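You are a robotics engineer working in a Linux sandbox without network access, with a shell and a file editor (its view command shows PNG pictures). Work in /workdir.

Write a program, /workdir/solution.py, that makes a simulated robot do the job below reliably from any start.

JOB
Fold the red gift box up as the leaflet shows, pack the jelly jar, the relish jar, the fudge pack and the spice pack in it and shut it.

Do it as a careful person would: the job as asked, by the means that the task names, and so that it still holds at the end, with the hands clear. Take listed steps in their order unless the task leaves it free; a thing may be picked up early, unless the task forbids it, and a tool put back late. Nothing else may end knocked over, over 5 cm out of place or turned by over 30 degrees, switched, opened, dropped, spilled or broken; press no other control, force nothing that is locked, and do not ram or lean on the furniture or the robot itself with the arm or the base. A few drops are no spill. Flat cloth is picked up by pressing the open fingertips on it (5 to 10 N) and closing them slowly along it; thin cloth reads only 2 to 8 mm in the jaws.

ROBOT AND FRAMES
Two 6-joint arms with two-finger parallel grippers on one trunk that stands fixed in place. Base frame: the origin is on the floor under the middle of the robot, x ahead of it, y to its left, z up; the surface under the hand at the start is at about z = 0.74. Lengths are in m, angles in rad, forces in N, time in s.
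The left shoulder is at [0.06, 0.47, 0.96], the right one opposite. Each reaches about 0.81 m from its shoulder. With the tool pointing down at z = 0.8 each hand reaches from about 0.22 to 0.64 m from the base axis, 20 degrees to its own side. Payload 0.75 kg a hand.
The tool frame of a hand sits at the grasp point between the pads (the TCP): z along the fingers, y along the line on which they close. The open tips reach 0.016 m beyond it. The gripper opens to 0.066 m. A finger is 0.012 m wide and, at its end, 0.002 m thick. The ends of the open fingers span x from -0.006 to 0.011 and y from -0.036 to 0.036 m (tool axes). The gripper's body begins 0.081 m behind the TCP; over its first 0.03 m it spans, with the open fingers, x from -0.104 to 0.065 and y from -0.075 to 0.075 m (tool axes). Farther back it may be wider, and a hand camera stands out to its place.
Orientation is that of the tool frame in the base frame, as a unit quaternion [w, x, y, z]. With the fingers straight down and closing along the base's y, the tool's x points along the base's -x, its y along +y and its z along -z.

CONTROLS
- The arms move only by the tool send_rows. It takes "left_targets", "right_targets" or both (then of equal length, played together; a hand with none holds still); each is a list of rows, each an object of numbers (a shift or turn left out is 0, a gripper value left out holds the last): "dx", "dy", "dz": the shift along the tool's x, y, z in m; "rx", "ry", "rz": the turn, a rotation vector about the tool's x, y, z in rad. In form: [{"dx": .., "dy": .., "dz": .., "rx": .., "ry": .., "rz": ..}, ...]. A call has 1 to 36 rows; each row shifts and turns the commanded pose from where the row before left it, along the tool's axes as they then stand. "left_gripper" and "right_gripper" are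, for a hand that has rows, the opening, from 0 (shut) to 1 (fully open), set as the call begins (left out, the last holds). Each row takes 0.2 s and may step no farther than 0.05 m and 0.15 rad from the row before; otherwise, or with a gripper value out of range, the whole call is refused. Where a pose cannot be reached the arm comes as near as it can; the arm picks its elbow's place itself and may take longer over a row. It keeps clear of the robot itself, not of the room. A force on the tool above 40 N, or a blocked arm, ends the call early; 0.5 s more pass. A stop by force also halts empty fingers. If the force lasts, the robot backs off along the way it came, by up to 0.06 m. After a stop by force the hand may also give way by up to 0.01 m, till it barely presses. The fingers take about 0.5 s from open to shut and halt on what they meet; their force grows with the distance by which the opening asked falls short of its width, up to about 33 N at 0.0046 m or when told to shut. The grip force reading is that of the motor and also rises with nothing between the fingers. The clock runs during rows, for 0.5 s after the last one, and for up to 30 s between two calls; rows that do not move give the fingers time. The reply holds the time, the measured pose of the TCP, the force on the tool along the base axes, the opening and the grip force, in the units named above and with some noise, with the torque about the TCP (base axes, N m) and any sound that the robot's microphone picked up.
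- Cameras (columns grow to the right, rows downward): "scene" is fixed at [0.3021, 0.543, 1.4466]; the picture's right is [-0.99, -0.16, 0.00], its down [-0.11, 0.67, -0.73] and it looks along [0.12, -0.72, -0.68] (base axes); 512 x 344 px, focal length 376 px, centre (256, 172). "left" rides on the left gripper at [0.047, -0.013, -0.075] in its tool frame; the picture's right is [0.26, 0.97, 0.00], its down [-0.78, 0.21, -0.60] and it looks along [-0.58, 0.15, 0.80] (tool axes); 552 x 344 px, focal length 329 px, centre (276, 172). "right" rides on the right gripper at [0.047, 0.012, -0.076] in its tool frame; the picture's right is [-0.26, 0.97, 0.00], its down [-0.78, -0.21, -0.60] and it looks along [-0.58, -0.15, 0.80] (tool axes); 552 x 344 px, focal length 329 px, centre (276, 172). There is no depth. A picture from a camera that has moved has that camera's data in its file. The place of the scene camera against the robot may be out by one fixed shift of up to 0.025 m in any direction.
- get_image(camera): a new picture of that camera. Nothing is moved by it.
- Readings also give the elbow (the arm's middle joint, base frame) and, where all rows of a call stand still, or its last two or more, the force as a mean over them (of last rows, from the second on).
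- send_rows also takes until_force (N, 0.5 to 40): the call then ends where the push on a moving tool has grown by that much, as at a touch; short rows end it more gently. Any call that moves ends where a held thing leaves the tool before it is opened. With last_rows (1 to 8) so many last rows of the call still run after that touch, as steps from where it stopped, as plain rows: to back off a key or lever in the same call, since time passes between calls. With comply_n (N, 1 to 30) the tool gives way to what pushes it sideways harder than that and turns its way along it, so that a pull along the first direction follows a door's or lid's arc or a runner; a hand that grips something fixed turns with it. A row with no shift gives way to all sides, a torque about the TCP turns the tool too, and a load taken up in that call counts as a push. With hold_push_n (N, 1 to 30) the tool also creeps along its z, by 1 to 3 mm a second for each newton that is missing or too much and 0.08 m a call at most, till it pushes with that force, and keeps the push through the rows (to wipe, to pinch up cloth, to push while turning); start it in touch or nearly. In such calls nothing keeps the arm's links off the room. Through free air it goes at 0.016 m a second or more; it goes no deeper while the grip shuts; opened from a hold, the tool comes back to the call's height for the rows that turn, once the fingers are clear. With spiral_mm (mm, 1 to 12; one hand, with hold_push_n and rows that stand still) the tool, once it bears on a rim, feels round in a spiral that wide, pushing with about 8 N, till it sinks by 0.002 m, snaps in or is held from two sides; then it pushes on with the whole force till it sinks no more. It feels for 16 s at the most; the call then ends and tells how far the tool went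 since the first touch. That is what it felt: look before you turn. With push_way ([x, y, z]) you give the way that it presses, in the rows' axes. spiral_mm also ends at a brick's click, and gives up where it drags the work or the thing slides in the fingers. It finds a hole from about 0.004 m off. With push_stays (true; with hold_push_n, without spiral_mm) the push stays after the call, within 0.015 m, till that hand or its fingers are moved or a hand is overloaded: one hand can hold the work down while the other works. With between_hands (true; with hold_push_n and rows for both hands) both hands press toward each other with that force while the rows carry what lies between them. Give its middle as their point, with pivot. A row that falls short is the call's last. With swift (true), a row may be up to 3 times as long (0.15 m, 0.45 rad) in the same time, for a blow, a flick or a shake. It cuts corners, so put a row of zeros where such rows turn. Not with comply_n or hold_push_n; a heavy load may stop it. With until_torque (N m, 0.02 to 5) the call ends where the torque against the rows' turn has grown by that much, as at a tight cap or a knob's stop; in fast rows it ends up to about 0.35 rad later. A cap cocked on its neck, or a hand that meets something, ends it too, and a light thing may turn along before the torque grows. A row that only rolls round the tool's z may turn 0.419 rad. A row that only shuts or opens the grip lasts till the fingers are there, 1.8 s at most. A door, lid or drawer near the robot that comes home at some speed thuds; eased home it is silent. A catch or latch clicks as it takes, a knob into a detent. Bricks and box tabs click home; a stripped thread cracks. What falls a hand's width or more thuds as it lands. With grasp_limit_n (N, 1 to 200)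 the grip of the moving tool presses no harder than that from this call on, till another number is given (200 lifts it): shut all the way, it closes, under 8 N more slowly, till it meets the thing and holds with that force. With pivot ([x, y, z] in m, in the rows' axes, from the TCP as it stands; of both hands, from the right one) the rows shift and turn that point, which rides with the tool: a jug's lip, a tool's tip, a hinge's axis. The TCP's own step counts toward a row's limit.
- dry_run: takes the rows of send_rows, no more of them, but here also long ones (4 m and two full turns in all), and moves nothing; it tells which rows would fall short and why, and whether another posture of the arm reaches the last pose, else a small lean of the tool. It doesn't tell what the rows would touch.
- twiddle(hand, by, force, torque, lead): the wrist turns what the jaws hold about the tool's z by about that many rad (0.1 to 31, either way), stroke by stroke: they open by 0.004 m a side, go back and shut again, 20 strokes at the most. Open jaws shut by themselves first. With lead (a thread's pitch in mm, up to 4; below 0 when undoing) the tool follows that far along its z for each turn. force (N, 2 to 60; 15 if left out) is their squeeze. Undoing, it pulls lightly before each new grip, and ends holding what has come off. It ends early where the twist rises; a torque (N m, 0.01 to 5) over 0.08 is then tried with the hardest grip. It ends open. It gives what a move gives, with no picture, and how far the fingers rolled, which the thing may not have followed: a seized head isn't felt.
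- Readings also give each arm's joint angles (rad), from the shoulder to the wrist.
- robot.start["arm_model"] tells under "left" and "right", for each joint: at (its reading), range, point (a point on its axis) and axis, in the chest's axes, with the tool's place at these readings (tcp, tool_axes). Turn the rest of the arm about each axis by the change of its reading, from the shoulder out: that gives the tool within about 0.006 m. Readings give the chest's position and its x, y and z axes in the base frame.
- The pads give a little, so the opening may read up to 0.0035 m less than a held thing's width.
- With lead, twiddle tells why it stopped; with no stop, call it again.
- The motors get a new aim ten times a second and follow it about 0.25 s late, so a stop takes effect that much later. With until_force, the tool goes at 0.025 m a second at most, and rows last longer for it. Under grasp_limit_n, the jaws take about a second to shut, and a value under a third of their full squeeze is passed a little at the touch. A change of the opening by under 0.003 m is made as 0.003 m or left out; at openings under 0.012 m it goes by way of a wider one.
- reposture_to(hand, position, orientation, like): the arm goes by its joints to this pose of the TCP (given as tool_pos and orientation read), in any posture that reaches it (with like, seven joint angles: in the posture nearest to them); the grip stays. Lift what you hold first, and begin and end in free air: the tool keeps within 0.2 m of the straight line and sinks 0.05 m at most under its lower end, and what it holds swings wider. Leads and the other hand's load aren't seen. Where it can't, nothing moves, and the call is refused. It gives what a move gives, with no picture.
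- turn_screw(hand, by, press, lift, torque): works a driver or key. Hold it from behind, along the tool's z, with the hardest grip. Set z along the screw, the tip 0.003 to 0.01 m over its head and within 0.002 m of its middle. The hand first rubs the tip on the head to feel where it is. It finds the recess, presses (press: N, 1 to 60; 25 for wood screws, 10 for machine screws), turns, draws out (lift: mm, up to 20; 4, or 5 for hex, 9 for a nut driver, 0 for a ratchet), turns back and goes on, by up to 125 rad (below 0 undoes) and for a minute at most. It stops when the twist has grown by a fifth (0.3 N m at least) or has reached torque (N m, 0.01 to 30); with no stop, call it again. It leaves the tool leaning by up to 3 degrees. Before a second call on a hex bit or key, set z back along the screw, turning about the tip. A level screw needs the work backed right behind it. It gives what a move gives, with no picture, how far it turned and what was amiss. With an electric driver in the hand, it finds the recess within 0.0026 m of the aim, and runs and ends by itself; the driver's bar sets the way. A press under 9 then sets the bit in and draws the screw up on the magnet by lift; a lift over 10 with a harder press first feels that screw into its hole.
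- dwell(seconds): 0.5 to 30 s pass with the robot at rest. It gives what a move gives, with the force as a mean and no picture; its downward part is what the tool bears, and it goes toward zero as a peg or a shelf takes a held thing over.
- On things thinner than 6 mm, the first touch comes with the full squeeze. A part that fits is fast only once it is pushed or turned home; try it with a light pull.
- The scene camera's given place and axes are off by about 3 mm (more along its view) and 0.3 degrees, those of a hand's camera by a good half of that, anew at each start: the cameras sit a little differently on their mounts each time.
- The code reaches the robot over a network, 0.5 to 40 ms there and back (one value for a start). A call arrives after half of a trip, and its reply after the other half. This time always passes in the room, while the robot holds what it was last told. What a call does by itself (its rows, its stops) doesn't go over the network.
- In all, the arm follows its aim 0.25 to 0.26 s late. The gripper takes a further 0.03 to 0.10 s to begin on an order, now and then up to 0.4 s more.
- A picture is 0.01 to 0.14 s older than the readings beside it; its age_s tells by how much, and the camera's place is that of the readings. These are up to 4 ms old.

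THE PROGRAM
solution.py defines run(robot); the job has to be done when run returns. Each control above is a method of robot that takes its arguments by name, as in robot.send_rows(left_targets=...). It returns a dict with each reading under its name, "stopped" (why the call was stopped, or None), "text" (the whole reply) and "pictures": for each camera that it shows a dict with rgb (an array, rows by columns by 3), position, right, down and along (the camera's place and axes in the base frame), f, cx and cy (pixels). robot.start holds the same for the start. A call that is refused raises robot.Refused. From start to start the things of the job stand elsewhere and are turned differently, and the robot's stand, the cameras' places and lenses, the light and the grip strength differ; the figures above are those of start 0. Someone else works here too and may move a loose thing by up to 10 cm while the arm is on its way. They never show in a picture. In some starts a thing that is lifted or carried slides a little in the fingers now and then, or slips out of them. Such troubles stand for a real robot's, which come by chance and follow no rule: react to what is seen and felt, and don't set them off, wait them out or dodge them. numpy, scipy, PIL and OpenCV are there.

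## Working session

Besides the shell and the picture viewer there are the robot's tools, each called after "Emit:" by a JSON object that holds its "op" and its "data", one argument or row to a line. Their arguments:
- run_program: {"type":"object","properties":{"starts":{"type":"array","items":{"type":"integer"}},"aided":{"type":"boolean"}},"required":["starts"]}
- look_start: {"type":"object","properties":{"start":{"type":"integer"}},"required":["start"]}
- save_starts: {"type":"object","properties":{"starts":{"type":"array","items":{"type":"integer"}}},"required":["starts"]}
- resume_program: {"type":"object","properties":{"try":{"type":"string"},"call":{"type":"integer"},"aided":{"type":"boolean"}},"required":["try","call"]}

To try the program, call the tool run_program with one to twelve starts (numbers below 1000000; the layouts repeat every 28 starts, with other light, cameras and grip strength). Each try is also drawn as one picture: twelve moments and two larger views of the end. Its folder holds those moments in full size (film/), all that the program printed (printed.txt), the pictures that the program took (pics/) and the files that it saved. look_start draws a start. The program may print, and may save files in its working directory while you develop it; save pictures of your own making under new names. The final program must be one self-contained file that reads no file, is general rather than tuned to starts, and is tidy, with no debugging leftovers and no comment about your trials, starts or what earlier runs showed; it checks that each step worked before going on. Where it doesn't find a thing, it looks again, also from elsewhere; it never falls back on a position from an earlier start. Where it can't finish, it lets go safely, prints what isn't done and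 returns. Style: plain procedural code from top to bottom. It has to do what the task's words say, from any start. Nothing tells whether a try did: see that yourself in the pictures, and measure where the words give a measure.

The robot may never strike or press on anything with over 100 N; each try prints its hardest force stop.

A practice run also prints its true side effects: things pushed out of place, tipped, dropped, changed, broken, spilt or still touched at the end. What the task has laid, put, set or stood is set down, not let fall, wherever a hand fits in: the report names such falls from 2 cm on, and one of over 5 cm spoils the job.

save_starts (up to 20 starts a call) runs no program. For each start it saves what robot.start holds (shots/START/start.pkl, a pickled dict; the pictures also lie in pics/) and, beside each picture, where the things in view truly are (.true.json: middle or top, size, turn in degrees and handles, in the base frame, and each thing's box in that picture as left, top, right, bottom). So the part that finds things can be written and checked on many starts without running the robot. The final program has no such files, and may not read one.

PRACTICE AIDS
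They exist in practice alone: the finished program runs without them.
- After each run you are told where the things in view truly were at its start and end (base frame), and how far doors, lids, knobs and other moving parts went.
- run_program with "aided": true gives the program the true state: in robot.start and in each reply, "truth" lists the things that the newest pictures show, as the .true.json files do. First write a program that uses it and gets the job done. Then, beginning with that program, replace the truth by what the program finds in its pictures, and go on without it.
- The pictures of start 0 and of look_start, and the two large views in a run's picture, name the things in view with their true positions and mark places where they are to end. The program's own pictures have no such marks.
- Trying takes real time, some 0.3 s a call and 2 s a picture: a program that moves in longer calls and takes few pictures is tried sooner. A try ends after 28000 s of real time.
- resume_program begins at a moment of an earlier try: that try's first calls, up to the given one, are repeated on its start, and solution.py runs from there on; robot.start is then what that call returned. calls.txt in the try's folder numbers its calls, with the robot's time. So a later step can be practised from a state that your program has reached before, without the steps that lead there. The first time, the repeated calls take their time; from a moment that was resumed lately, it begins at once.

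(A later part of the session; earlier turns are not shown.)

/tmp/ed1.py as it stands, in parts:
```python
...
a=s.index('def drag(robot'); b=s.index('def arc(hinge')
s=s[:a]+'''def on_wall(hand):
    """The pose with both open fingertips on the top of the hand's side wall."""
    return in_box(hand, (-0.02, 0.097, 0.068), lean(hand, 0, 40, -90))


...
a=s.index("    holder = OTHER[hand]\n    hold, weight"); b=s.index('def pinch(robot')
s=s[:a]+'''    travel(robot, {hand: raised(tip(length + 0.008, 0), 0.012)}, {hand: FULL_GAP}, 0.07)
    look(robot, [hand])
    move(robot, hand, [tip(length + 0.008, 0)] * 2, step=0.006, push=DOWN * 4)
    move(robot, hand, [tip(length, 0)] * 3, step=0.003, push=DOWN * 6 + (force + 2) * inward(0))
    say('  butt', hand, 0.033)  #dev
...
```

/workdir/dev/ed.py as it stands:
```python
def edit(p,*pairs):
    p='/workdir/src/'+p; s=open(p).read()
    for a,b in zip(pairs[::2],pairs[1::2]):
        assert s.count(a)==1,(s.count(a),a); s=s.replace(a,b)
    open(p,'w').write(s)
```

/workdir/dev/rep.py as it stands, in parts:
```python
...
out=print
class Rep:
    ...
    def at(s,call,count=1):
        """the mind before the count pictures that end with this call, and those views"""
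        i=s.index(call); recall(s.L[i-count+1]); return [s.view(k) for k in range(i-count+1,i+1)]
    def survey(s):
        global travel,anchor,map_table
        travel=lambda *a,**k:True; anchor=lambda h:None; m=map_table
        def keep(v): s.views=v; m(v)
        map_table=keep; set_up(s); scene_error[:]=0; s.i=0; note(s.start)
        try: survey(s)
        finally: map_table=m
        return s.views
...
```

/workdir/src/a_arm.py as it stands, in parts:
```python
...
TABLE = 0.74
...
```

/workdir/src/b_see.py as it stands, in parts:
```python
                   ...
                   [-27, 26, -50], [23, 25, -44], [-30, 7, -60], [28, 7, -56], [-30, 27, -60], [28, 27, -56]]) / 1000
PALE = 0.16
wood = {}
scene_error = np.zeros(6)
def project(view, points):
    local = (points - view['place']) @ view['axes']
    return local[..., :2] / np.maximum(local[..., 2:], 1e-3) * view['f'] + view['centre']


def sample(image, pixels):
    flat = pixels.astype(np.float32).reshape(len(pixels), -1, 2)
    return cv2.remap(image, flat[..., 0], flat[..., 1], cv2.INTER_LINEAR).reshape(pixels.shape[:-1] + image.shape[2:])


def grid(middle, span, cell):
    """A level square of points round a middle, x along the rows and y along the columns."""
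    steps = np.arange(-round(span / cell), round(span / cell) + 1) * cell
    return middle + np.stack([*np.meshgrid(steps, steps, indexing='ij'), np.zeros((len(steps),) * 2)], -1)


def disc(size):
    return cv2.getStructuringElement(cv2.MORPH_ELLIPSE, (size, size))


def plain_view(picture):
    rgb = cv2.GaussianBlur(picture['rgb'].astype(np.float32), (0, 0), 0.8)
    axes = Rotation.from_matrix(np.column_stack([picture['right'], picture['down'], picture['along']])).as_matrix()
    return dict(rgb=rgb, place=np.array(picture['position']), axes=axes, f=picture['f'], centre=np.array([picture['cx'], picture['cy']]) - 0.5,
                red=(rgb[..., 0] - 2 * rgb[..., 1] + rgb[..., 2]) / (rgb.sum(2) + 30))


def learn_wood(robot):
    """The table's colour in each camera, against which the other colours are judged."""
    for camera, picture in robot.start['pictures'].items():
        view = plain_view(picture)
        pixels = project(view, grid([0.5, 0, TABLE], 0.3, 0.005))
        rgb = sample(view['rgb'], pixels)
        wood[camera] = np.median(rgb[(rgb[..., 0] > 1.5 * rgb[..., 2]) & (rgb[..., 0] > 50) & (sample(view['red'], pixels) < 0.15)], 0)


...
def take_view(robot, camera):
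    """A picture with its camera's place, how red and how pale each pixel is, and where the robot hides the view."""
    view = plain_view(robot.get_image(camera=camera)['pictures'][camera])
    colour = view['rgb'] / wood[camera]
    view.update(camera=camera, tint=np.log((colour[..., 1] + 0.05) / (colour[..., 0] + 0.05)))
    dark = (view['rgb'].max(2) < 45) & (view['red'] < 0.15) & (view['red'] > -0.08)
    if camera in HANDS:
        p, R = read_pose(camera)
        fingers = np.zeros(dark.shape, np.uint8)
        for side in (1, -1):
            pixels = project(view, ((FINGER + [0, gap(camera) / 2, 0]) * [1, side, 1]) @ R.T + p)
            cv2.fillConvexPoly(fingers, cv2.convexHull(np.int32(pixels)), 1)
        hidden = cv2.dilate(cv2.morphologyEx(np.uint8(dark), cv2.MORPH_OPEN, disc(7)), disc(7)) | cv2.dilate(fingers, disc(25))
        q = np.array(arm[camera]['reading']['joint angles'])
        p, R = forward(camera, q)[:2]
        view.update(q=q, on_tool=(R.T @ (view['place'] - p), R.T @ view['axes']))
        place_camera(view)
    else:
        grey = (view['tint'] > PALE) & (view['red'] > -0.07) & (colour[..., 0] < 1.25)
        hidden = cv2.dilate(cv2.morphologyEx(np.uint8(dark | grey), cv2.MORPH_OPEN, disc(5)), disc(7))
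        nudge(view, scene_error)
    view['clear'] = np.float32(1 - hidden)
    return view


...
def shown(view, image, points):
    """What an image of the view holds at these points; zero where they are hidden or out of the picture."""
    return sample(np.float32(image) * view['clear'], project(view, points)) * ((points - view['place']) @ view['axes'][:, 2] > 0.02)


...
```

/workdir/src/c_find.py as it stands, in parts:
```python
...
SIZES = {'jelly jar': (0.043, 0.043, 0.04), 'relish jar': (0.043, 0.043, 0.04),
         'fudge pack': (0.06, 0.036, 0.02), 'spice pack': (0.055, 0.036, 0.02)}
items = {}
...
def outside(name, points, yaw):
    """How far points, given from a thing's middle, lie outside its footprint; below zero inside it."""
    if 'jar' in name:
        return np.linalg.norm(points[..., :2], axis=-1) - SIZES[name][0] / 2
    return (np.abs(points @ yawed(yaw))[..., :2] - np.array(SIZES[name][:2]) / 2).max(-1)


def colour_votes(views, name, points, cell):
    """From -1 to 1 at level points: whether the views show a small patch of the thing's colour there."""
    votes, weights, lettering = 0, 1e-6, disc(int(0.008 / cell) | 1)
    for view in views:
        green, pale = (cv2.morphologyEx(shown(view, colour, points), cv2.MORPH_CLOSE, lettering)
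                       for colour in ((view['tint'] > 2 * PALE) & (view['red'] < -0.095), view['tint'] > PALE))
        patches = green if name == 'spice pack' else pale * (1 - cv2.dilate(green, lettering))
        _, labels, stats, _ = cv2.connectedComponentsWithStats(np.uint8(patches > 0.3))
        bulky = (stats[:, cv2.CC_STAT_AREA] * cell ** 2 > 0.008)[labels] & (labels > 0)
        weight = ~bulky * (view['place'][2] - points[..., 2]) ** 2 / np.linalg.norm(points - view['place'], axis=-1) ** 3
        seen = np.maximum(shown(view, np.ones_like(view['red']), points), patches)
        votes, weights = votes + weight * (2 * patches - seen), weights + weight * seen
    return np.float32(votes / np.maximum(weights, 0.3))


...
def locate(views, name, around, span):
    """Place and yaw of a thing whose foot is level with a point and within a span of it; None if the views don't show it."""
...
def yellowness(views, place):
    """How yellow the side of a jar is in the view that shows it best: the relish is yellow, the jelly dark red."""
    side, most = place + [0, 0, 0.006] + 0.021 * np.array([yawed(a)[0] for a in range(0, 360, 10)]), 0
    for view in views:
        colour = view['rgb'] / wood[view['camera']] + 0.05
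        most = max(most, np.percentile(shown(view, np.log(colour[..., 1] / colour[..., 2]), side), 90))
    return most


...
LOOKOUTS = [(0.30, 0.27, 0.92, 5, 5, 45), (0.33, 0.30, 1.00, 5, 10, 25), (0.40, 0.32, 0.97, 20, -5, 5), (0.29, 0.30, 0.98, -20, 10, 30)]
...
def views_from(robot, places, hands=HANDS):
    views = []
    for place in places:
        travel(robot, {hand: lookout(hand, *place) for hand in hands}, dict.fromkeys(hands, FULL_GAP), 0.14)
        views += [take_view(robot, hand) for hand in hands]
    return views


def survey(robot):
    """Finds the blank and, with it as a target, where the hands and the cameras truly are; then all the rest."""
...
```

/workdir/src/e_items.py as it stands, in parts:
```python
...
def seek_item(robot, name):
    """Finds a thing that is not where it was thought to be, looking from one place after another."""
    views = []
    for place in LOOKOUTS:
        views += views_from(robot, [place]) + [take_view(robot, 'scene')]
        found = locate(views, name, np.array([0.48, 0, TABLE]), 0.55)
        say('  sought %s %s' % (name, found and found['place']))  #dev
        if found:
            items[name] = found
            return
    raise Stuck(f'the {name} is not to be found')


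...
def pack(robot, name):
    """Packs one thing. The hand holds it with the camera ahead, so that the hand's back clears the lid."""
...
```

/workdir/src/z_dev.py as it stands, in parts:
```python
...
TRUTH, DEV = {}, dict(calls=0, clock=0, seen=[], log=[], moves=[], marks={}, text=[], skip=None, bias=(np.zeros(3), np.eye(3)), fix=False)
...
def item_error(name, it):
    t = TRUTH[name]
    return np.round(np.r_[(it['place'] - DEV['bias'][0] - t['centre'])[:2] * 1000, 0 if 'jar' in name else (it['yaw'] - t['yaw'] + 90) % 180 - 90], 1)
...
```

View /workdir/v/a.png

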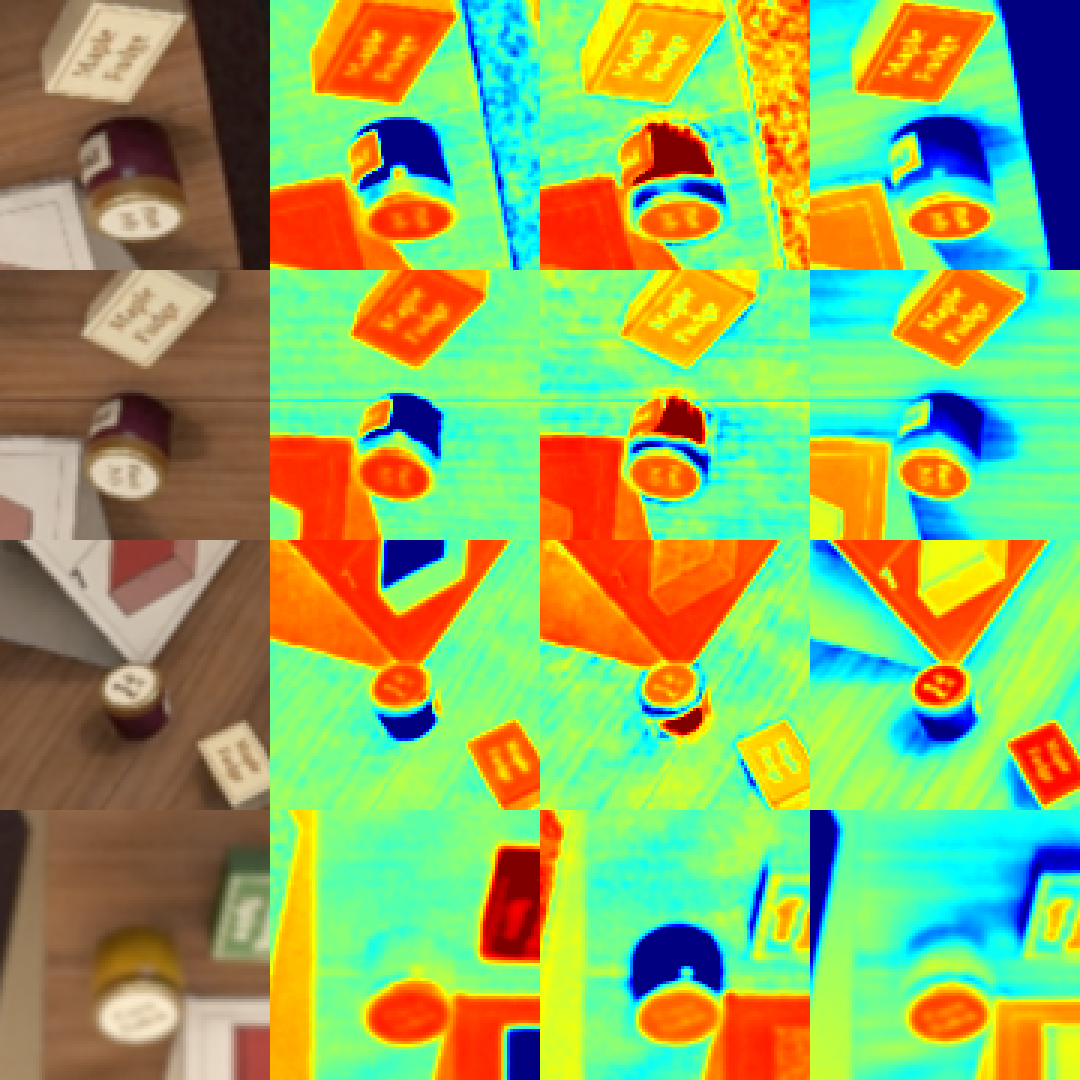

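```bash
cd /workdir; cp -r src old/src9; cat > /tmp/e.py <<'EOF'
exec(open('/workdir/dev/ed.py').read())
edit('c_find.py','''def colour_votes(views, name, points, cell):
    """From -1 to 1 at level points: whether the views show a small patch of the thing's colour there."""
    votes, weights, lettering = 0, 1e-6, disc(int(0.008 / cell) | 1)
    for view in views:
        green, pale = (cv2.morphologyEx(shown(view, colour, points), cv2.MORPH_CLOSE, lettering)
                       for colour in ((view['tint'] > 2 * PALE) & (view['red'] < -0.095), view['tint'] > PALE))
        patches = green if name == 'spice pack' else pale * (1 - cv2.dilate(green, lettering))
        _, labels, stats, _ = cv2.connectedComponentsWithStats(np.uint8(patches > 0.3))
        bulky = (stats[:, cv2.CC_STAT_AREA] * cell ** 2 > 0.008)[labels] & (labels > 0)
        weight = ~bulky * (view['place'][2] - points[..., 2]) ** 2 / np.linalg.norm(points - view['place'], axis=-1) ** 3
''','''def bulky(mask, cell):
    """The patches of a mask that are too large for a jar or a pack."""
    _, labels, stats, _ = cv2.connectedComponentsWithStats(np.uint8(mask), connectivity=4)
    return (stats[:, cv2.CC_STAT_AREA] * cell ** 2 > 0.008)[labels] & (labels > 0)


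def covered_by_others(view, name, points):
    """Whether the line of sight through a point meets another of the things."""
    rays, covered = points - view['place'], np.zeros(points.shape[:2], bool)
    for other in set(items) - {name}:
        for height in TABLE + np.linspace(0, SIZES[other][2], 4):
            there = view['place'] + rays * (height - view['place'][2]) / rays[..., 2:]
            covered |= outside(other, there - items[other]['place'], items[other]['yaw']) < 0
    return covered


def colour_votes(views, name, points, cell):
    """From -1 to 1 at level points: whether the views show a small patch of the thing's colour there."""
    votes, weights, lettering = 0, 1e-6, disc(int(0.008 / cell) | 1)
    for view in views:
        green, pale = (cv2.morphologyEx(shown(view, colour, points), cv2.MORPH_CLOSE, lettering)
                       for colour in ((view['tint'] > 2 * PALE) & (view['red'] < -0.095), view['tint'] > PALE))
        patches = green if name == 'spice pack' else pale * (1 - cv2.dilate(green, lettering))
        paper = cv2.dilate(np.uint8(bulky(shown(view, (view['blue'] > WHITE) & (view['tint'] > PALE), points) > 0.7, cell)), disc(3)) > 0
        untold = paper | bulky((patches > 0.3) & ~paper, cell) | (len(views) > 1 and covered_by_others(view, name, points))
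        weight = ~untold * (view['place'][2] - points[..., 2]) ** 2 / np.linalg.norm(points - view['place'], axis=-1) ** 3
''','''        colour = view['rgb'] / wood[view['camera']] + 0.05
        most = max(most, np.percentile(shown(view, np.log(colour[..., 1] / colour[..., 2]), side), 90))
''','''        most = max(most, np.percentile(shown(view, -view['blue'], side), 90))
''')
edit('b_see.py','''tint=np.log((colour[..., 1] + 0.05) / (colour[..., 0] + 0.05)))''','''tint=np.log((colour[..., 1] + 0.05) / (colour[..., 0] + 0.05)),
                blue=np.log((colour[..., 2] + 0.05) / (colour[..., 1] + 0.05)))''','''PALE = 0.16
''','''PALE, WHITE = 0.16, 0.3
''')
EOF
python3 /tmp/e.py; cat /tmp/v6.py; cat > /tmp/w4.py <<'EOF'
exec(open('/workdir/dev/rep.py').read())
r=Rep('044_start16')
vs=r.at(344,3)+r.at(348,3)
for W in (0.22,0.26,0.3,0.34):
  WHITE=W
  for sel in (vs[:3],vs[3:],vs):
    for name in SIZES:
        t=time.time(); f=locate(sel,name,np.array([0.48,0,TABLE]),0.55); out(W,len(sel),name,f and item_error(name,f),round(float(DEV['score']),2),round(time.time()-t,1),end=' | ')
    out()
EOF
python3 /tmp/w4.py
cat > /tmp/w5.py <<'EOF'
exec(open('/workdir/dev/rep.py').read())
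for n in range(28):
    s=pickle.load(open(f'/workdir/shots/{n}/start.pkl','rb'))
    row=[]
    for camera,picture in s['pictures'].items():
        view = plain_view(picture)
        pixels = project(view, grid([0.5, 0, TABLE], 0.3, 0.005))
        rgb = sample(view['rgb'], pixels); red=sample(view['red'], pixels)
        ok=(rgb[..., 0] > 1.5 * rgb[..., 2]) & (rgb[..., 0] > 50)
        row.append('%s n%d/%d %s red %.2f'%(camera[0],(ok&(red<0.15)).sum(),ok.sum(),np.median(rgb[ok&(red<0.15)],0).round(),np.median(red[ok&(red<.15)])))
    out(n,*row)
EOF
python3 /tmp/w5.py 2>&1 | grep -v Warn
```

```text
exec(open('/workdir/dev/rep.py').read())
for d in sorted(glob.glob('/workdir/runs/'+sys.argv[1]+'*')):
    out=lambda *a: None if a[0]=='   ' else print(*a)
    print(d[-11:]); r=Rep(d.split('/')[-1]); V=r.survey()
    y,e=DEV['edge']; print(' '.join('%.0f:%.0f'%(a*1000,b*100) for a,b in zip(y,e) if 0.99>b>0.09 and 0.24<abs(a)<0.5),'| yellow',[round(float(yellowness(V,np.r_[TRUTH[n]['centre'][:2],TABLE])),2) for n in ('jelly jar','relish jar')])
0.22 3 jelly jar [ 3.6 -1.9  0. ] 0.85 0.5 | 0.22 3 relish jar [ 30.6 480.1   0. ] 0.85 0.5 | 0.22 3 fudge pack [-2.4  0.1  1. ] 0.7 1.2 | 0.22 3 spice pack None 0.48 1.0 | 
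0.22 3 jelly jar [ 0.6 -1.9  0. ] 0.88 0.5 | 0.22 3 relish jar [ 27.6 480.1   0. ] 0.88 0.4 | 0.22 3 fudge pack [ 0.6 -2.9 -2. ] 0.85 1.2 | 0.22 3 spice pack [-12.4   2.1   2. ] 0.69 1.1 | 
0.22 6 jelly jar [ 0.6 -1.9  0. ] 0.87 0.9 | 0.22 6 relish jar [ 27.6 480.1   0. ] 0.87 0.9 | 0.22 6 fudge pack [ 0.6 -2.9 -2. ] 0.78 1.6 | 0.22 6 spice pack [-15.4   2.1   2. ] 0.6 1.5 | 
0.26 3 jelly jar [ 0.6 -1.9  0. ] 0.87 0.5 | 0.26 3 relish jar [ 27.6 480.1   0. ] 0.87 0.5 | 0.26 3 fudge pack [-2.4  0.1  1. ] 0.7 1.2 | 0.26 3 spice pack None 0.48 1.1 | 
0.26 3 jelly jar [ 0.6 -1.9  0. ] 0.88 0.5 | 0.26 3 relish jar [0.6 0.1 0. ] 0.97 0.5 | 0.26 3 fudge pack [ 0.6 -2.9 -2. ] 0.85 1.2 | 0.26 3 spice pack [-12.4   2.1   2. ] 0.69 1.1 | 
0.26 6 jelly jar [ 0.6 -1.9  0. ] 0.88 0.9 | 0.26 6 relish jar [0.6 0.1 0. ] 0.96 0.9 | 0.26 6 fudge pack [ 0.6 -2.9 -2. ] 0.78 1.6 | 0.26 6 spice pack [-15.4   2.1   2. ] 0.6 1.5 | 
0.3 3 jelly jar [ 0.6 -1.9  0. ] 0.87 0.5 | 0.3 3 relish jar [ 27.6 480.1   0. ] 0.87 0.5 | 0.3 3 fudge pack [-2.4  0.1  1. ] 0.7 1.1 | 0.3 3 spice pack None 0.48 1.1 | 
0.3 3 jelly jar [ 0.6 -1.9  0. ] 0.88 0.5 | 0.3 3 relish jar [0.6 0.1 0. ] 0.97 0.5 | 0.3 3 fudge pack [ 0.6 -2.9 -2. ] 0.85 1.2 | 0.3 3 spice pack [-12.4   2.1   2. ] 0.69 1.1 | 
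0.3 6 jelly jar [ 0.6 -1.9  0. ] 0.88 0.8 | 0.3 6 relish jar [0.6 0.1 0. ] 0.96 0.9 | 0.3 6 fudge pack [ 0.6 -2.9 -2. ] 0.78 1.5 | 0.3 6 spice pack [-15.4   2.1   2. ] 0.6 1.4 | 
0.34 3 jelly jar [ 0.6 -1.9  0. ] 0.83 0.4 | 0.34 3 relish jar [ 27.6 480.1   0. ] 0.83 0.5 | 0.34 3 fudge pack [-2.4  0.1  1. ] 0.7 1.1 | 0.34 3 spice pack None 0.48 1.0 | 
0.34 3 jelly jar [ 0.6 -1.9  0. ] 0.86 0.4 | 0.34 3 relish jar [0.6 0.1 0. ] 0.96 0.5 | 0.34 3 fudge pack [ 0.6 -2.9 -2. ] 0.85 1.2 | 0.34 3 spice pack [-12.4   2.1   2. ] 0.69 1.0 | 
0.34 6 jelly jar [ 0.6 -1.9  0. ] 0.85 0.8 | 0.34 6 relish jar [0.6 0.1 0. ] 0.95 0.8 | 0.34 6 fudge pack [ 0.6 -2.9 -2. ] 0.78 1.4 | 0.34 6 spice pack [-15.4   2.1   2. ] 0.6 1.4 | 
  return _methods._mean(a, axis=axis, dtype=dtype,
  ret = um.true_divide(
  ret = ret.dtype.type(ret / rcount)
0 s n6611/12684 [113.  66.  39.] red 0.08 r n1911/3992 [114.  67.  40.] red 0.08 l n4488/6496 [109.  68.  42.] red 0.06
1 s n7957/12654 [95. 59. 36.] red 0.05 r n4414/6212 [117.  69.  37.] red 0.06 l n2527/5104 [102.  62.  35.] red 0.06
2 s n6847/12593 [113.  67.  43.] red 0.08 r n1407/4057 [102.  63.  38.] red 0.06 l n6328/8029 [114.  74.  48.] red 0.06
3 s n5976/11509 [103.  61.  39.] red 0.08 r n2287/5343 [121.  74.  46.] red 0.07 l n4676/6015 [117.  75.  49.] red 0.06
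4 s n5798/9450 [112.  69.  42.] red 0.07 r n1752/3556 [84. 49. 27.] red 0.07 l n5141/7254 [111.  69.  42.] red 0.06
5 s n6563/10021 [95. 56. 33.] red 0.07 r n2294/3857 [121.  74.  42.] red 0.06 l n3928/5194 [113.  68.  40.] red 0.07
6 s n5627/10582 [93. 57. 34.] red 0.06 r n3865/5694 [112.  65.  38.] red 0.08 l n3161/5455 [113.  69.  42.] red 0.06
7 s n6814/12585 [106.  66.  39.] red 0.05 r n4242/7264 [113.  68.  40.] red 0.06 l n1850/3146 [116.  74.  45.] red 0.05
8 s n6332/12251 [115.  70.  42.] red 0.07 r n4294/7413 [122.  76.  45.] red 0.05 l n1132/1613 [105.  70.  45.] red 0.04
9 s n6765/12030 [103.  63.  38.] red 0.07 r n599/1232 [110.  70.  44.] red 0.06 l n5350/6951 [109.  68.  41.] red 0.06
10 s n5856/10055 [120.  71.  43.] red 0.08 r n5184/7688 [103.  64.  39.] red 0.06 l n1692/2720 [126.  80.  52.] red 0.06
11 s n4901/8219 [100.  65.  43.] red 0.05 r n1277/2648 [113.  69.  42.] red 0.07 l n0/0 [nan nan nan] red nan
12 s n5187/11455 [108.  66.  39.] red 0.06 r n4365/7885 [111.  68.  38.] red 0.06 l n1678/2318 [111.  70.  42.] red 0.05
13 s n5748/10093 [91. 57. 35.] red 0.05 r n3344/5638 [115.  66.  38.] red 0.08 l n3194/4165 [121.  77.  47.] red 0.05
14 s n7492/13335 [88. 56. 36.] red 0.06 r n2903/5979 [110.  70.  45.] red 0.06 l n3885/5436 [109.  72.  48.] red 0.04
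15 s n5808/11246 [102.  62.  37.] red 0.06 r n2339/3227 [104.  64.  36.] red 0.05 l n3594/5364 [132.  83.  51.] red 0.06
16 s n6553/12482 [91. 55. 32.] red 0.06 r n2509/5685 [121.  73.  43.] red 0.07 l n3517/5145 [111.  67.  40.] red 0.07
17 s n7385/13284 [129.  81.  48.] red 0.05 r n3095/4487 [139.  89.  53.] red 0.05 l n3901/6004 [146.  91.  54.] red 0.05
18 s n7170/12879 [111.  68.  40.] red 0.06 r n2400/5286 [106.  65.  36.] red 0.05 l n4763/5939 [123.  72.  41.] red 0.07
19 s n6118/11517 [92. 60. 39.] red 0.05 r n0/0 [nan nan nan] red nan l n2528/4170 [112.  74.  51.] red 0.06
20 s n7061/12757 [135.  82.  51.] red 0.07 r n3894/5985 [132.  82.  50.] red 0.06 l n2492/3976 [142.  91.  58.] red 0.05
21 s n5932/9623 [100.  62.  36.] red 0.06 r n3148/4524 [134.  85.  48.] red 0.04 l n2919/4783 [128.  83.  49.] red 0.04
22 s n5870/11103 [106.  66.  40.] red 0.06 r n748/2097 [88. 51. 30.] red 0.07 l n4236/6223 [126.  76.  43.] red 0.06
23 s n5482/10028 [98. 61. 37.] red 0.05 r n2907/4452 [97. 60. 34.] red 0.05 l n3257/5464 [134.  85.  52.] red 0.05
24 s n6419/12424 [112.  65.  39.] red 0.08 r n4658/6096 [145.  90.  54.] red 0.06 l n2007/3503 [156. 100.  66.] red 0.06
25 s n7507/13704 [134.  73.  38.] red 0.09 r n3226/5348 [136.  84.  47.] red 0.05 l n4243/5959 [121.  77.  44.] red 0.04
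26 s n6452/12149 [110.  73.  46.] red 0.04 r n2716/4086 [123.  82.  52.] red 0.04 l n3564/5395 [143.  97.  63.] red 0.03
27 s n6789/11961 [93. 52. 30.] red 0.09 r n3658/4781 [106.  63.  36.] red 0.07 l n3080/6614 [101.  65.  41.] red 0.05
```

```bash
cd /workdir; python3 - <<'EOF'
import pickle,numpy as np
for n in range(28):
    s=pickle.load(open(f'/workdir/shots/{n}/start.pkl','rb'))
    if n in (11,19,9,22,8): print(n,[ (np.round(s[h+'_tool_pos'],2).tolist(),np.round(s[h+'_orientation'],2).tolist()) for h in ('left','right')])
EOF
cat src/z_dev.py; sed -n '/^def travel/,/^def on_blank/p' src/d_fold.py
```

```text
8 [([0.4, 0.29, 0.97], [-0.01, 0.0, 1.0, 0.0]), ([0.28, -0.08, 1.07], [-0.0, -0.0, 1.0, -0.01])]
9 [([0.35, 0.03, 1.0], [-0.0, 0.0, 1.0, 0.01]), ([0.39, -0.36, 0.99], [-0.01, -0.0, 1.0, -0.0])]
11 [([0.36, 0.67, 1.06], [-0.01, -0.0, 1.0, -0.01]), ([0.42, -0.29, 1.05], [-0.0, -0.0, 1.0, -0.0])]
19 [([0.38, 0.18, 1.0], [-0.01, 0.0, 1.0, 0.0]), ([0.35, -0.68, 0.97], [-0.01, 0.0, 1.0, 0.01])]
22 [([0.35, 0.06, 0.98], [-0.0, 0.0, 1.0, 0.01]), ([0.42, -0.3, 1.0], [-0.01, -0.0, 1.0, -0.0])]

# ================= development wrapper
import pickle, base64, time, copy, traceback, collections
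np.set_printoptions(precision=4, suppress=True, linewidth=200)
TRUTH, DEV = {}, dict(calls=0, clock=0, seen=[], log=[], moves=[], marks={}, text=[], skip=None, bias=(np.zeros(3), np.eye(3)), fix=False)
SHORT = {'red gift box': 'floor', 'front wall': 'front', 'back wall': 'back', 'tuck flap': 'tuck'}
def short(n):
    n = n.replace('red gift box ', ''); n = SHORT.get(n, n)
    return n.replace('outer wall', 'outer').replace('inner wall', 'inner').replace('wall top', 'top').replace('lid wing', 'wing')
def abbr(n): return ''.join(w[0] for w in n.split()) if ' ' in n else n
def out(*a): DEV['text'].append(' '.join(map(str, a)))
def note(r):
    t = r.get('truth') or []
    if isinstance(t, dict): t = t['things']
    for x in t: TRUTH[short(x['name'])] = x
    DEV['seen'] = [short(x['name']) for x in t]
    DEV['clock'] = r.get('clock', DEV['clock'])
def mind(): return copy.deepcopy(dict(arm=arm, box=box, items=items, table=table, wood=wood, scene_error=scene_error, truth=TRUTH, bias=DEV['bias'], calls=DEV['calls']))
def recall(m):
    for k in ('arm', 'box', 'items', 'table', 'wood'): globals()[k].clear(); globals()[k].update(copy.deepcopy(m[k]))
    scene_error[:] = m['scene_error']; DEV.update(calls=m['calls'], bias=m['bias']); TRUTH.update(m['truth'])
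class Spy:
    def __init__(self, robot):
        self.robot = robot; self.start = robot.start; self.Refused = robot.Refused; note(robot.start)
    def __getattr__(self, name):
        def call(**k):
            r = getattr(self.robot, name)(**k); DEV['calls'] += 1; note(r)
            if name == 'get_image':
                DEV['log'].append(dict(mind(), n=DEV['calls'], cam=k['camera'], pic=r['pictures'][k['camera']], seen=list(DEV['seen']), by=[f.name for f in traceback.extract_stack()[-7:-1]]))
            else:
                DEV['moves'].append(dict(n=DEV['calls'], r={a: b for a, b in r.items() if a not in ('pictures', 'truth', 'text')}, cmd={h: copy.deepcopy(arm[h]['command']) for h in HANDS}, goal={h: copy.deepcopy(arm[h]['goal']) for h in HANDS}, way={h: arm[h]['way'].copy() for h in HANDS}, off={h: arm[h]['offsets'].copy() for h in HANDS}))
                extra = [l for l in r['text'].split('\n') if not l.startswith(('left_', 'right_', 'chest', 'clock', 'left joints', 'right joints', 'stops so far'))]
                if extra and name != 'dwell': out('   ! call', DEV['calls'], [f.name for f in traceback.extract_stack()[-5:-2]], str(extra)[:200])
            return r
        return call
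def state():
    b = TRUTH.get('floor')
    if not b: return '~ ' + ' '.join('%s=%.0f' % (abbr(n), a) for n, a in box['angles'].items() if abs(a) > 2)
    s = ' '.join('%s=%.0f%s' % (abbr(n), TRUTH[n]['now'], '' if n in DEV['seen'] else '?') for n in PANELS if n in TRUTH and abs(TRUTH[n].get('now', 0)) > 1.5 and not (abs(TRUTH[n]['now'] - 90) < 2.6 and n.split()[-1] in ('ear', 'outer', 'front', 'back')) and not (n.split()[-1] in ('top', 'inner') and box['angles'].get('left outer', 0) > 85))
    return s + ' | %.0f %.0f %.0f y%.0f t%s%s' % (*np.array(b['centre']) * 1000, b['yaw'] + 90, b['tilt'], '' if 'floor' in DEV['seen'] else '?')
def say(label, hand=None, finger=0.0):
    if not DEV['skip']: out('%d %.0fs' % (DEV['calls'], DEV['clock']), label, *([np.round(tip_in_box(hand, finger) * 1000, 1), 'g%.1f' % (gap(hand) * 1000), np.round(arm[hand]['reading']['wrist_force'])] if hand else []), state())
def truth_box():
    b = TRUTH['floor']; yaw = (b['yaw'] + 180) % 180 - 90
    return np.array([*b['centre'][:2], TABLE]), yawed(yaw)
def box_error():
    o, B = truth_box(); d, t = DEV['bias']
    return np.r_[(box['origin'] - o - d)[:2] * 1000, np.degrees(turn_between(t @ B, box['axes'])[2])]
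def cheat():
    o, B = truth_box(); d, turned = DEV['bias']
    box.update(origin=o + d, axes=turned @ B); box['angles'].update({n: TRUTH[n].get('now', 0) for n in CREASES if n in TRUTH})
def mark(name):
    if DEV['skip']:
        if name == DEV['skip']:
            DEV['skip'] = None; start = DEV['start']
            recall(min(pickle.loads(base64.b64decode(RESUME)), key=lambda m: sum(np.abs(np.array(m['arm'][h]['reading']['joint angles']) - start[h + '_joint angles']).sum() for h in HANDS if h + '_joint angles' in start)))
        return
    DEV['marks'][name] = mind(); say('== ' + name)
def moving(f): pass
def snap(robot, *cams):
    for c in cams:
        if DEV.get('snaps', True): robot.get_image(camera=c)
def skippable(name):
    f = globals()[name]
    globals()[name] = lambda *a, **k: collections.defaultdict(lambda: 90) if DEV['skip'] else f(*a, **k)
def watched(name):
    f = globals()[name]
    def g(robot, *a):
        doubtful = [x for x in a if isinstance(x, str) and x in CREASES]
        try: return f(robot, *a)
        finally:
            if 'floor' in TRUTH:
                e = box_error(); d = {n: box['angles'].get(n, 0) - TRUTH[n].get('now', 0) for n in CREASES if n in TRUTH}
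                bad = np.abs(e[:2]).max() > 4 or abs(e[2]) > 2.5 or any(abs(d.get(n, 0)) > 12 for n in doubtful)
                out('   %s %d %s share %.2f err' % ('BAD' if bad else 'see', DEV['calls'], name, DEV.get('share', 0)), np.round(e, 1), ' '.join('%s%s%+.0f' % ('*' * (n in doubtful), abbr(n), x) for n, x in d.items() if abs(x) > 6 or n in doubtful))
                if bad and DEV['fix']: cheat()
            else: out('   see %d %s share %.2f' % (DEV['calls'], name, DEV.get('share', 0)), np.round(box['origin'][:2] * 1000), '%.1f' % box_yaw(), ' '.join('%s=%.0f' % (abbr(n), box['angles'][n]) for n in doubtful))
    globals()[name] = g
def item_error(name, it):
    t = TRUTH[name]
    return np.round(np.r_[(it['place'] - DEV['bias'][0] - t['centre'])[:2] * 1000, 0 if 'jar' in name else (it['yaw'] - t['yaw'] + 90) % 180 - 90], 1)
_measure, _survey, _see_item, _run = measure, survey, see_item, run
def measure(*a):
    DEV['share'] = _measure(*a); return DEV['share']
def survey(robot):
    t = time.process_time(); _survey(robot)
    if 'floor' in TRUTH:
        o, B = truth_box(); DEV['bias'] = box['origin'] - o, box['axes'] @ B.T
        out('bias', np.round(DEV['bias'][0] * 1000, 1), np.degrees(turn_between(B, box['axes'])[2]).round(2), 'cpu %.1f' % (time.process_time() - t), 'items', *[item_error(n, items[n]) for n in SIZES])
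    out('table', np.round(table['left'], 3), np.round(table['right'], 3), 'leaflet', np.round(table['leaflet'][table['leaflet'][:, 0].argmin()], 3), 'scene', np.round(scene_error * 1000, 1))
    for h in HANDS: out('   ', np.round(arm[h]['offsets'][JOINTS] * 1000), np.round(arm[h]['mount'] * 1000, 1))
def see_item(robot, hand, name, *a):
    r = _see_item(robot, hand, name, *a)
    out('   item %d %s %.2f' % (DEV['calls'], name, DEV['score']), r and (item_error(name, r) if name in TRUTH else np.round(r['place'], 3)), *([np.round(np.array(TRUTH[name]['centre']) * 1000), TRUTH[name].get('tilt')] if name in TRUTH else []))
    return r
for _n in ('look', 'find_box'): watched(_n)
for _n in 'set_up survey clear_table find_box square_up fold_wall fold_ears let_go raise_side go_home look hold_back roll_side pack hold_tuck fold_wing hold_wall crease_tuck'.split(): skippable(_n)
def run(robot):
    robot = Spy(robot); DEV.update(skip=FROM, start=robot.start)
    try:
        _run(robot)
    except Exception:
        out(traceback.format_exc()); print(traceback.format_exc()[-400:])
    finally:
        say('END')
        pickle.dump(DEV['marks'], open('marks.pkl', 'wb')); pickle.dump(DEV['moves'], open('moves.pkl', 'wb')); pickle.dump(robot.start, open('start.pkl', 'wb'))
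        for l in DEV['log']: l['pic'] = dict(l['pic'], rgb=cv2.imencode('.png', l['pic']['rgb'])[1])
        pickle.dump(DEV['log'], open('log.pkl', 'wb')); open('dev.txt', 'w').write('\n'.join(DEV['text']) + '\n')
def travel(robot, poses, gaps=None, height=0.10):
    """Takes one hand or both up, across and down to their poses, touching nothing."""
    def clear(pose):
        return raised(pose, max(0, TABLE + height - pose[0][2]))
    low = {hand: through(hand, [clear(arm[hand]['goal'])], 0.025) for hand in poses if arm[hand]['goal'][0][2] < TABLE + height - 0.005}
    if low:
        drive(robot, low)
    if not drive(robot, {hand: swing(hand, clear(pose)) + line(clear(pose), pose, 0.025) + [pose] for hand, pose in poses.items()}, gaps):
        raise Stuck('a hand met something on its way')
    for hand in poses:
        anchor(hand)


def go_home(robot, hand, height=0.14):
    travel(robot, {hand: rest_pose(hand)}, {hand: FULL_GAP}, height)


def let_go(robot, hand, distance, opening=0.04):
    """Eases off, opens the fingers and draws back along them."""
    pose = arm[hand]['goal']
    move(robot, hand, [pose] * 2)
    move(robot, hand, [pose, pose, drawn_back(pose, distance)], opening, grasp_limit_n=200)
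    anchor(hand)


def press(robot, poses, gaps=None, height=0.10, force=16):
    """Sets the fingertips of one hand or both on the card and presses down."""
    travel(robot, {hand: raised(pose, 0.01) for hand, pose in poses.items()}, gaps, height)
    paths = {hand: line(raised(pose, 0.01), pose, 0.005) + [pose] * 3 for hand, pose in poses.items()}
    drive(robot, paths, None, {hand: [DOWN * force * share for share in (0, 0, 0.4, 0.8, 1)] for hand in poses})
    for _ in range(3):
        lacks = {hand: force + 5 - arm[hand]['reading']['wrist_force'][2] for hand in poses}
        paths = {hand: [arm[hand]['goal']] * 3 for hand in poses if abs(lacks[hand]) > 6}
        if not paths:
            break
        drive(robot, paths, None, {hand: arm[hand]['push'] + DOWN * 0.7 * lacks[hand] for hand in paths})


def bearing(hand, point):
    """Direction in degrees and distance of a point, or of many, from the hand's shoulder."""
    away = (point - forward(hand, arm[hand]['q'])[2][0])[..., :2]
    return np.degrees(np.arctan2(away[..., 1], away[..., 0])), np.linalg.norm(away, axis=-1)


def fingertips_on(hand, point):
    """The pose with the shut fingertips at a point, leaning away from the shoulder the more the farther off it is."""
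    heading, distance = bearing(hand, point)
    return at_tip(point, yawed(heading) @ lean(hand, np.interp(distance, [0.42, 0.7], [5, 33]), 0))


def box_way(hand, vector):
    return box['axes'] @ (np.array(vector) * [1, SIDE[hand], 1])


def box_yaw():
    return np.degrees(turn_between(np.eye(3), box['axes'])[2])


def on_blank(hand):
```

```bash
cd /workdir; cat > /tmp/e.py <<'EOF'
exec(open('/workdir/dev/ed.py').read())
edit('b_see.py','''def learn_wood(robot):
    """The table's colour in each camera, against which the other colours are judged."""
    for camera, picture in robot.start['pictures'].items():
        view = plain_view(picture)
        pixels = project(view, grid([0.5, 0, TABLE], 0.3, 0.005))
        rgb = sample(view['rgb'], pixels)
        wood[camera] = np.median(rgb[(rgb[..., 0] > 1.5 * rgb[..., 2]) & (rgb[..., 0] > 50) & (sample(view['red'], pixels) < 0.15)], 0)
''','''def wood_colour(view):
    """The table's colour, against which the other colours of that camera are judged."""
    pixels = project(view, grid([0.5, 0, TABLE], 0.3, 0.005))
    rgb = sample(view['rgb'], pixels)
    return np.median(rgb[(rgb[..., 0] > 1.5 * rgb[..., 2]) & (rgb[..., 0] > 50) & (sample(view['red'], pixels) < 0.15)], 0)
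''','''    colour = view['rgb'] / wood[camera]
''','''    if camera not in wood:
        wood[camera] = wood_colour(view)
    colour = view['rgb'] / wood[camera]
''')
edit('c_find.py','''    learn_wood(robot)
''','')
edit('e_items.py','''    for place in LOOKOUTS:
        views += views_from(robot, [place]) + [take_view(robot, 'scene')]
        found = locate(views, name, np.array([0.48, 0, TABLE]), 0.55)
''','''    for count, place in enumerate(LOOKOUTS):
        views += views_from(robot, [place]) + [take_view(robot, 'scene')]
        found = locate(views, name, items[name]['place'], 0.14) or count and locate(views, name, np.array([0.48, 0, TABLE]), 0.55)
''')
EOF
python3 /tmp/e.py; sed -i 's/set_up(s); scene_error\[:\]=0;/set_up(s); scene_error[:]=0; wood.clear();/' dev/rep.py
ls runs | sed 's/_start.*//' | uniq -c | tail -12
cat > /tmp/w6.py <<'EOF'
exec(open('/workdir/dev/rep.py').read())
r=Rep(sys.argv[1]); T=[]
out=lambda *a: None if a[0]=='   ' else T.append(' '.join(map(str,a)))
try:
    V=r.survey(); print(sys.argv[1],T[0],T[1][:60],{k[0]:v.round().tolist() for k,v in wood.items()})
except Exception as e: print(sys.argv[1],'FAIL',repr(e))
EOF
nproc; ls runs | grep 044 | xargs -P 4 -n 1 python3 /tmp/w6.py 2>&1
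```

```text
      1 036
      1 037
      1 038
      1 039
      1 040
      5 041
      1 042
      1 043
     12 044
      1 045
      1 046
      1 047
2
044_start0 bias [-3.7 -1.9  0. ] 0.47 cpu 8.2 items [-2.3 -1.1  0. ] [-1.3  2.9  0. ] [ 11.7   8.9 -73. ] [ -3.3   4.9 -11. ] table [0.23 0.5 ] [0.33 0.42] leaflet [ 0.64 -0.35  0.74] sc {'l': [122.0, 77.0, 49.0], 'r': [108.0, 63.0, 37.0], 's': [112.0, 66.0, 40.0]}
044_start10 bias [3.3 1.1 0. ] 0.13 cpu 8.2 items [-4.3 -1.1  0. ] [2.7 3.9 0. ] [-0.3  0.9 -1. ] [ 2.7 -0.1  0. ] table [0.34 0.5 ] [0.23 0.27] leaflet [0.68 0.34 0.74] scene {'l': [124.0, 78.0, 50.0], 'r': [102.0, 65.0, 40.0], 's': [120.0, 71.0, 43.0]}
044_start12 bias [0.1 1.7 0. ] -0.16 cpu 8.1 items [ 2.9 -2.7  0. ] [-0.1  1.3  0. ] [ 0.9 -1.7  2. ] [ -4.1   0.3 -18. ] table [0.34 0.5 ] [0.23 0.27] leaflet [ 0.63 -0.15  0.74] sc {'l': [126.0, 79.0, 49.0], 'r': [99.0, 61.0, 35.0], 's': [112.0, 69.0, 41.0]}
044_start1 bias [0.3 1.2 0. ] -0.02 cpu 8.4 items [-0.3 -2.2  0. ] [-2.3  3.8  0. ] [-0.3 -0.2 -2. ] [-3.3  0.8 -7. ] table [0.32 0.5 ] [0.26 0.32] leaflet [ 0.71 -0.06  0.74] sc {'l': [106.0, 65.0, 37.0], 'r': [106.0, 63.0, 34.0], 's': [98.0, 60.0, 34.0]}
044_start2 bias [-4.5 -4.3  0. ] 0.14 cpu 7.8 items [-2.5  0.3  0. ] [-2.5 -0.7  0. ] [-1.5  0.3  1. ] [-3.5  0.3 -2. ] table [0.25 0.5 ] [0.35 0.42] leaflet [0.65 0.17 0.74] scene {'l': [119.0, 78.0, 52.0], 'r': [112.0, 70.0, 44.0], 's': [117.0, 70.0, 45.0]}
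044_start16 bias [ 2.4 -1.1  0. ] -0.29 cpu 7.9 items [ 2.6 -0.9  0. ] [-2.4  1.1  0. ] [ 3.6 -2.9 -2. ] [-0.4  1.1 -2. ] table [0.25 0.5 ] [0.23 0.32] leaflet [ 0.68 -0.26  0.74] sc {'l': [107.0, 65.0, 39.0], 'r': [111.0, 66.0, 39.0], 's': [92.0, 56.0, 35.0]}
044_start24 bias [ 0.  -2.2  0. ] -0.36 cpu 7.8 items [ 3.  -2.8  0. ] [-5.   2.2  0. ] [ 3.  -5.8  1. ] [-13.    4.2 -77. ] table [0.31 0.5 ] [0.24 0.28] leaflet [ 0.68 -0.17  0.74] sc {'l': [139.0, 88.0, 57.0], 'r': [123.0, 75.0, 45.0], 's': [114.0, 68.0, 42.0]}
044_start19 bias [-4.4 -1.8  0. ] -0.48 cpu 7.9 items [-0.6 -1.2  0. ] [-2.6 -1.2  0. ] [ -0.6  11.8 -87. ] [-2.6 -0.2  0. ] table [0.37 0.5 ] [0.23 0.28] leaflet [0.64 0.2  0.74] scene {'l': [100.0, 66.0, 45.0], 'r': [109.0, 70.0, 46.0], 's': [91.0, 59.0, 38.0]}
044_start8 bias [-3.8  0.5  0. ] 0.25 cpu 7.8 items [-2.2  0.5  0. ] [1.8 3.5 0. ] [-1.2  1.5 -2. ] [-0.2  5.5  4. ] table [0.37 0.5 ] [0.23 0.27] leaflet [0.59 0.26 0.74] scene {'l': [91.0, 60.0, 38.0], 'r': [130.0, 82.0, 50.0], 's': [116.0, 71.0, 43.0]}
044_start27 bias [-1.1 -2.6  0. ] 0.12 cpu 7.7 items [ 2.1 -4.4  0. ] [1.1 0.6 0. ] [ 2.1 -2.4  5. ] [-2.9 -1.4  2. ] table [0.27 0.5 ] [0.29 0.33] leaflet [0.6  0.24 0.74] scene {'l': [116.0, 76.0, 49.0], 'r': [105.0, 64.0, 38.0], 's': [98.0, 56.0, 33.0]}
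044_start6 bias [ 0.4 -0.7  0. ] -0.79 cpu 7.9 items [ 1.6 -2.3  0. ] [-4.4  0.7  0. ] [-2.4 -0.3  2. ] [-1.4  0.7  1. ] table [0.23 0.5 ] [0.23 0.32] leaflet [ 0.65 -0.2   0.74] sc {'l': [116.0, 72.0, 44.0], 'r': [104.0, 61.0, 36.0], 's': [96.0, 58.0, 33.0]}
044_start5 bias [-0.3  1.1  0. ] 1.48 cpu 8.1 items [-5.7  2.9  0. ] [-2.7  5.9  0. ] [-6.7  3.9  3. ] [2.3 4.9 3. ] table [0.32 0.5 ] [0.31 0.36] leaflet [0.59 0.2  0.74] scene {'l': [116.0, 70.0, 42.0], 'r': [113.0, 70.0, 40.0], 's': [98.0, 58.0, 34.0]}
```

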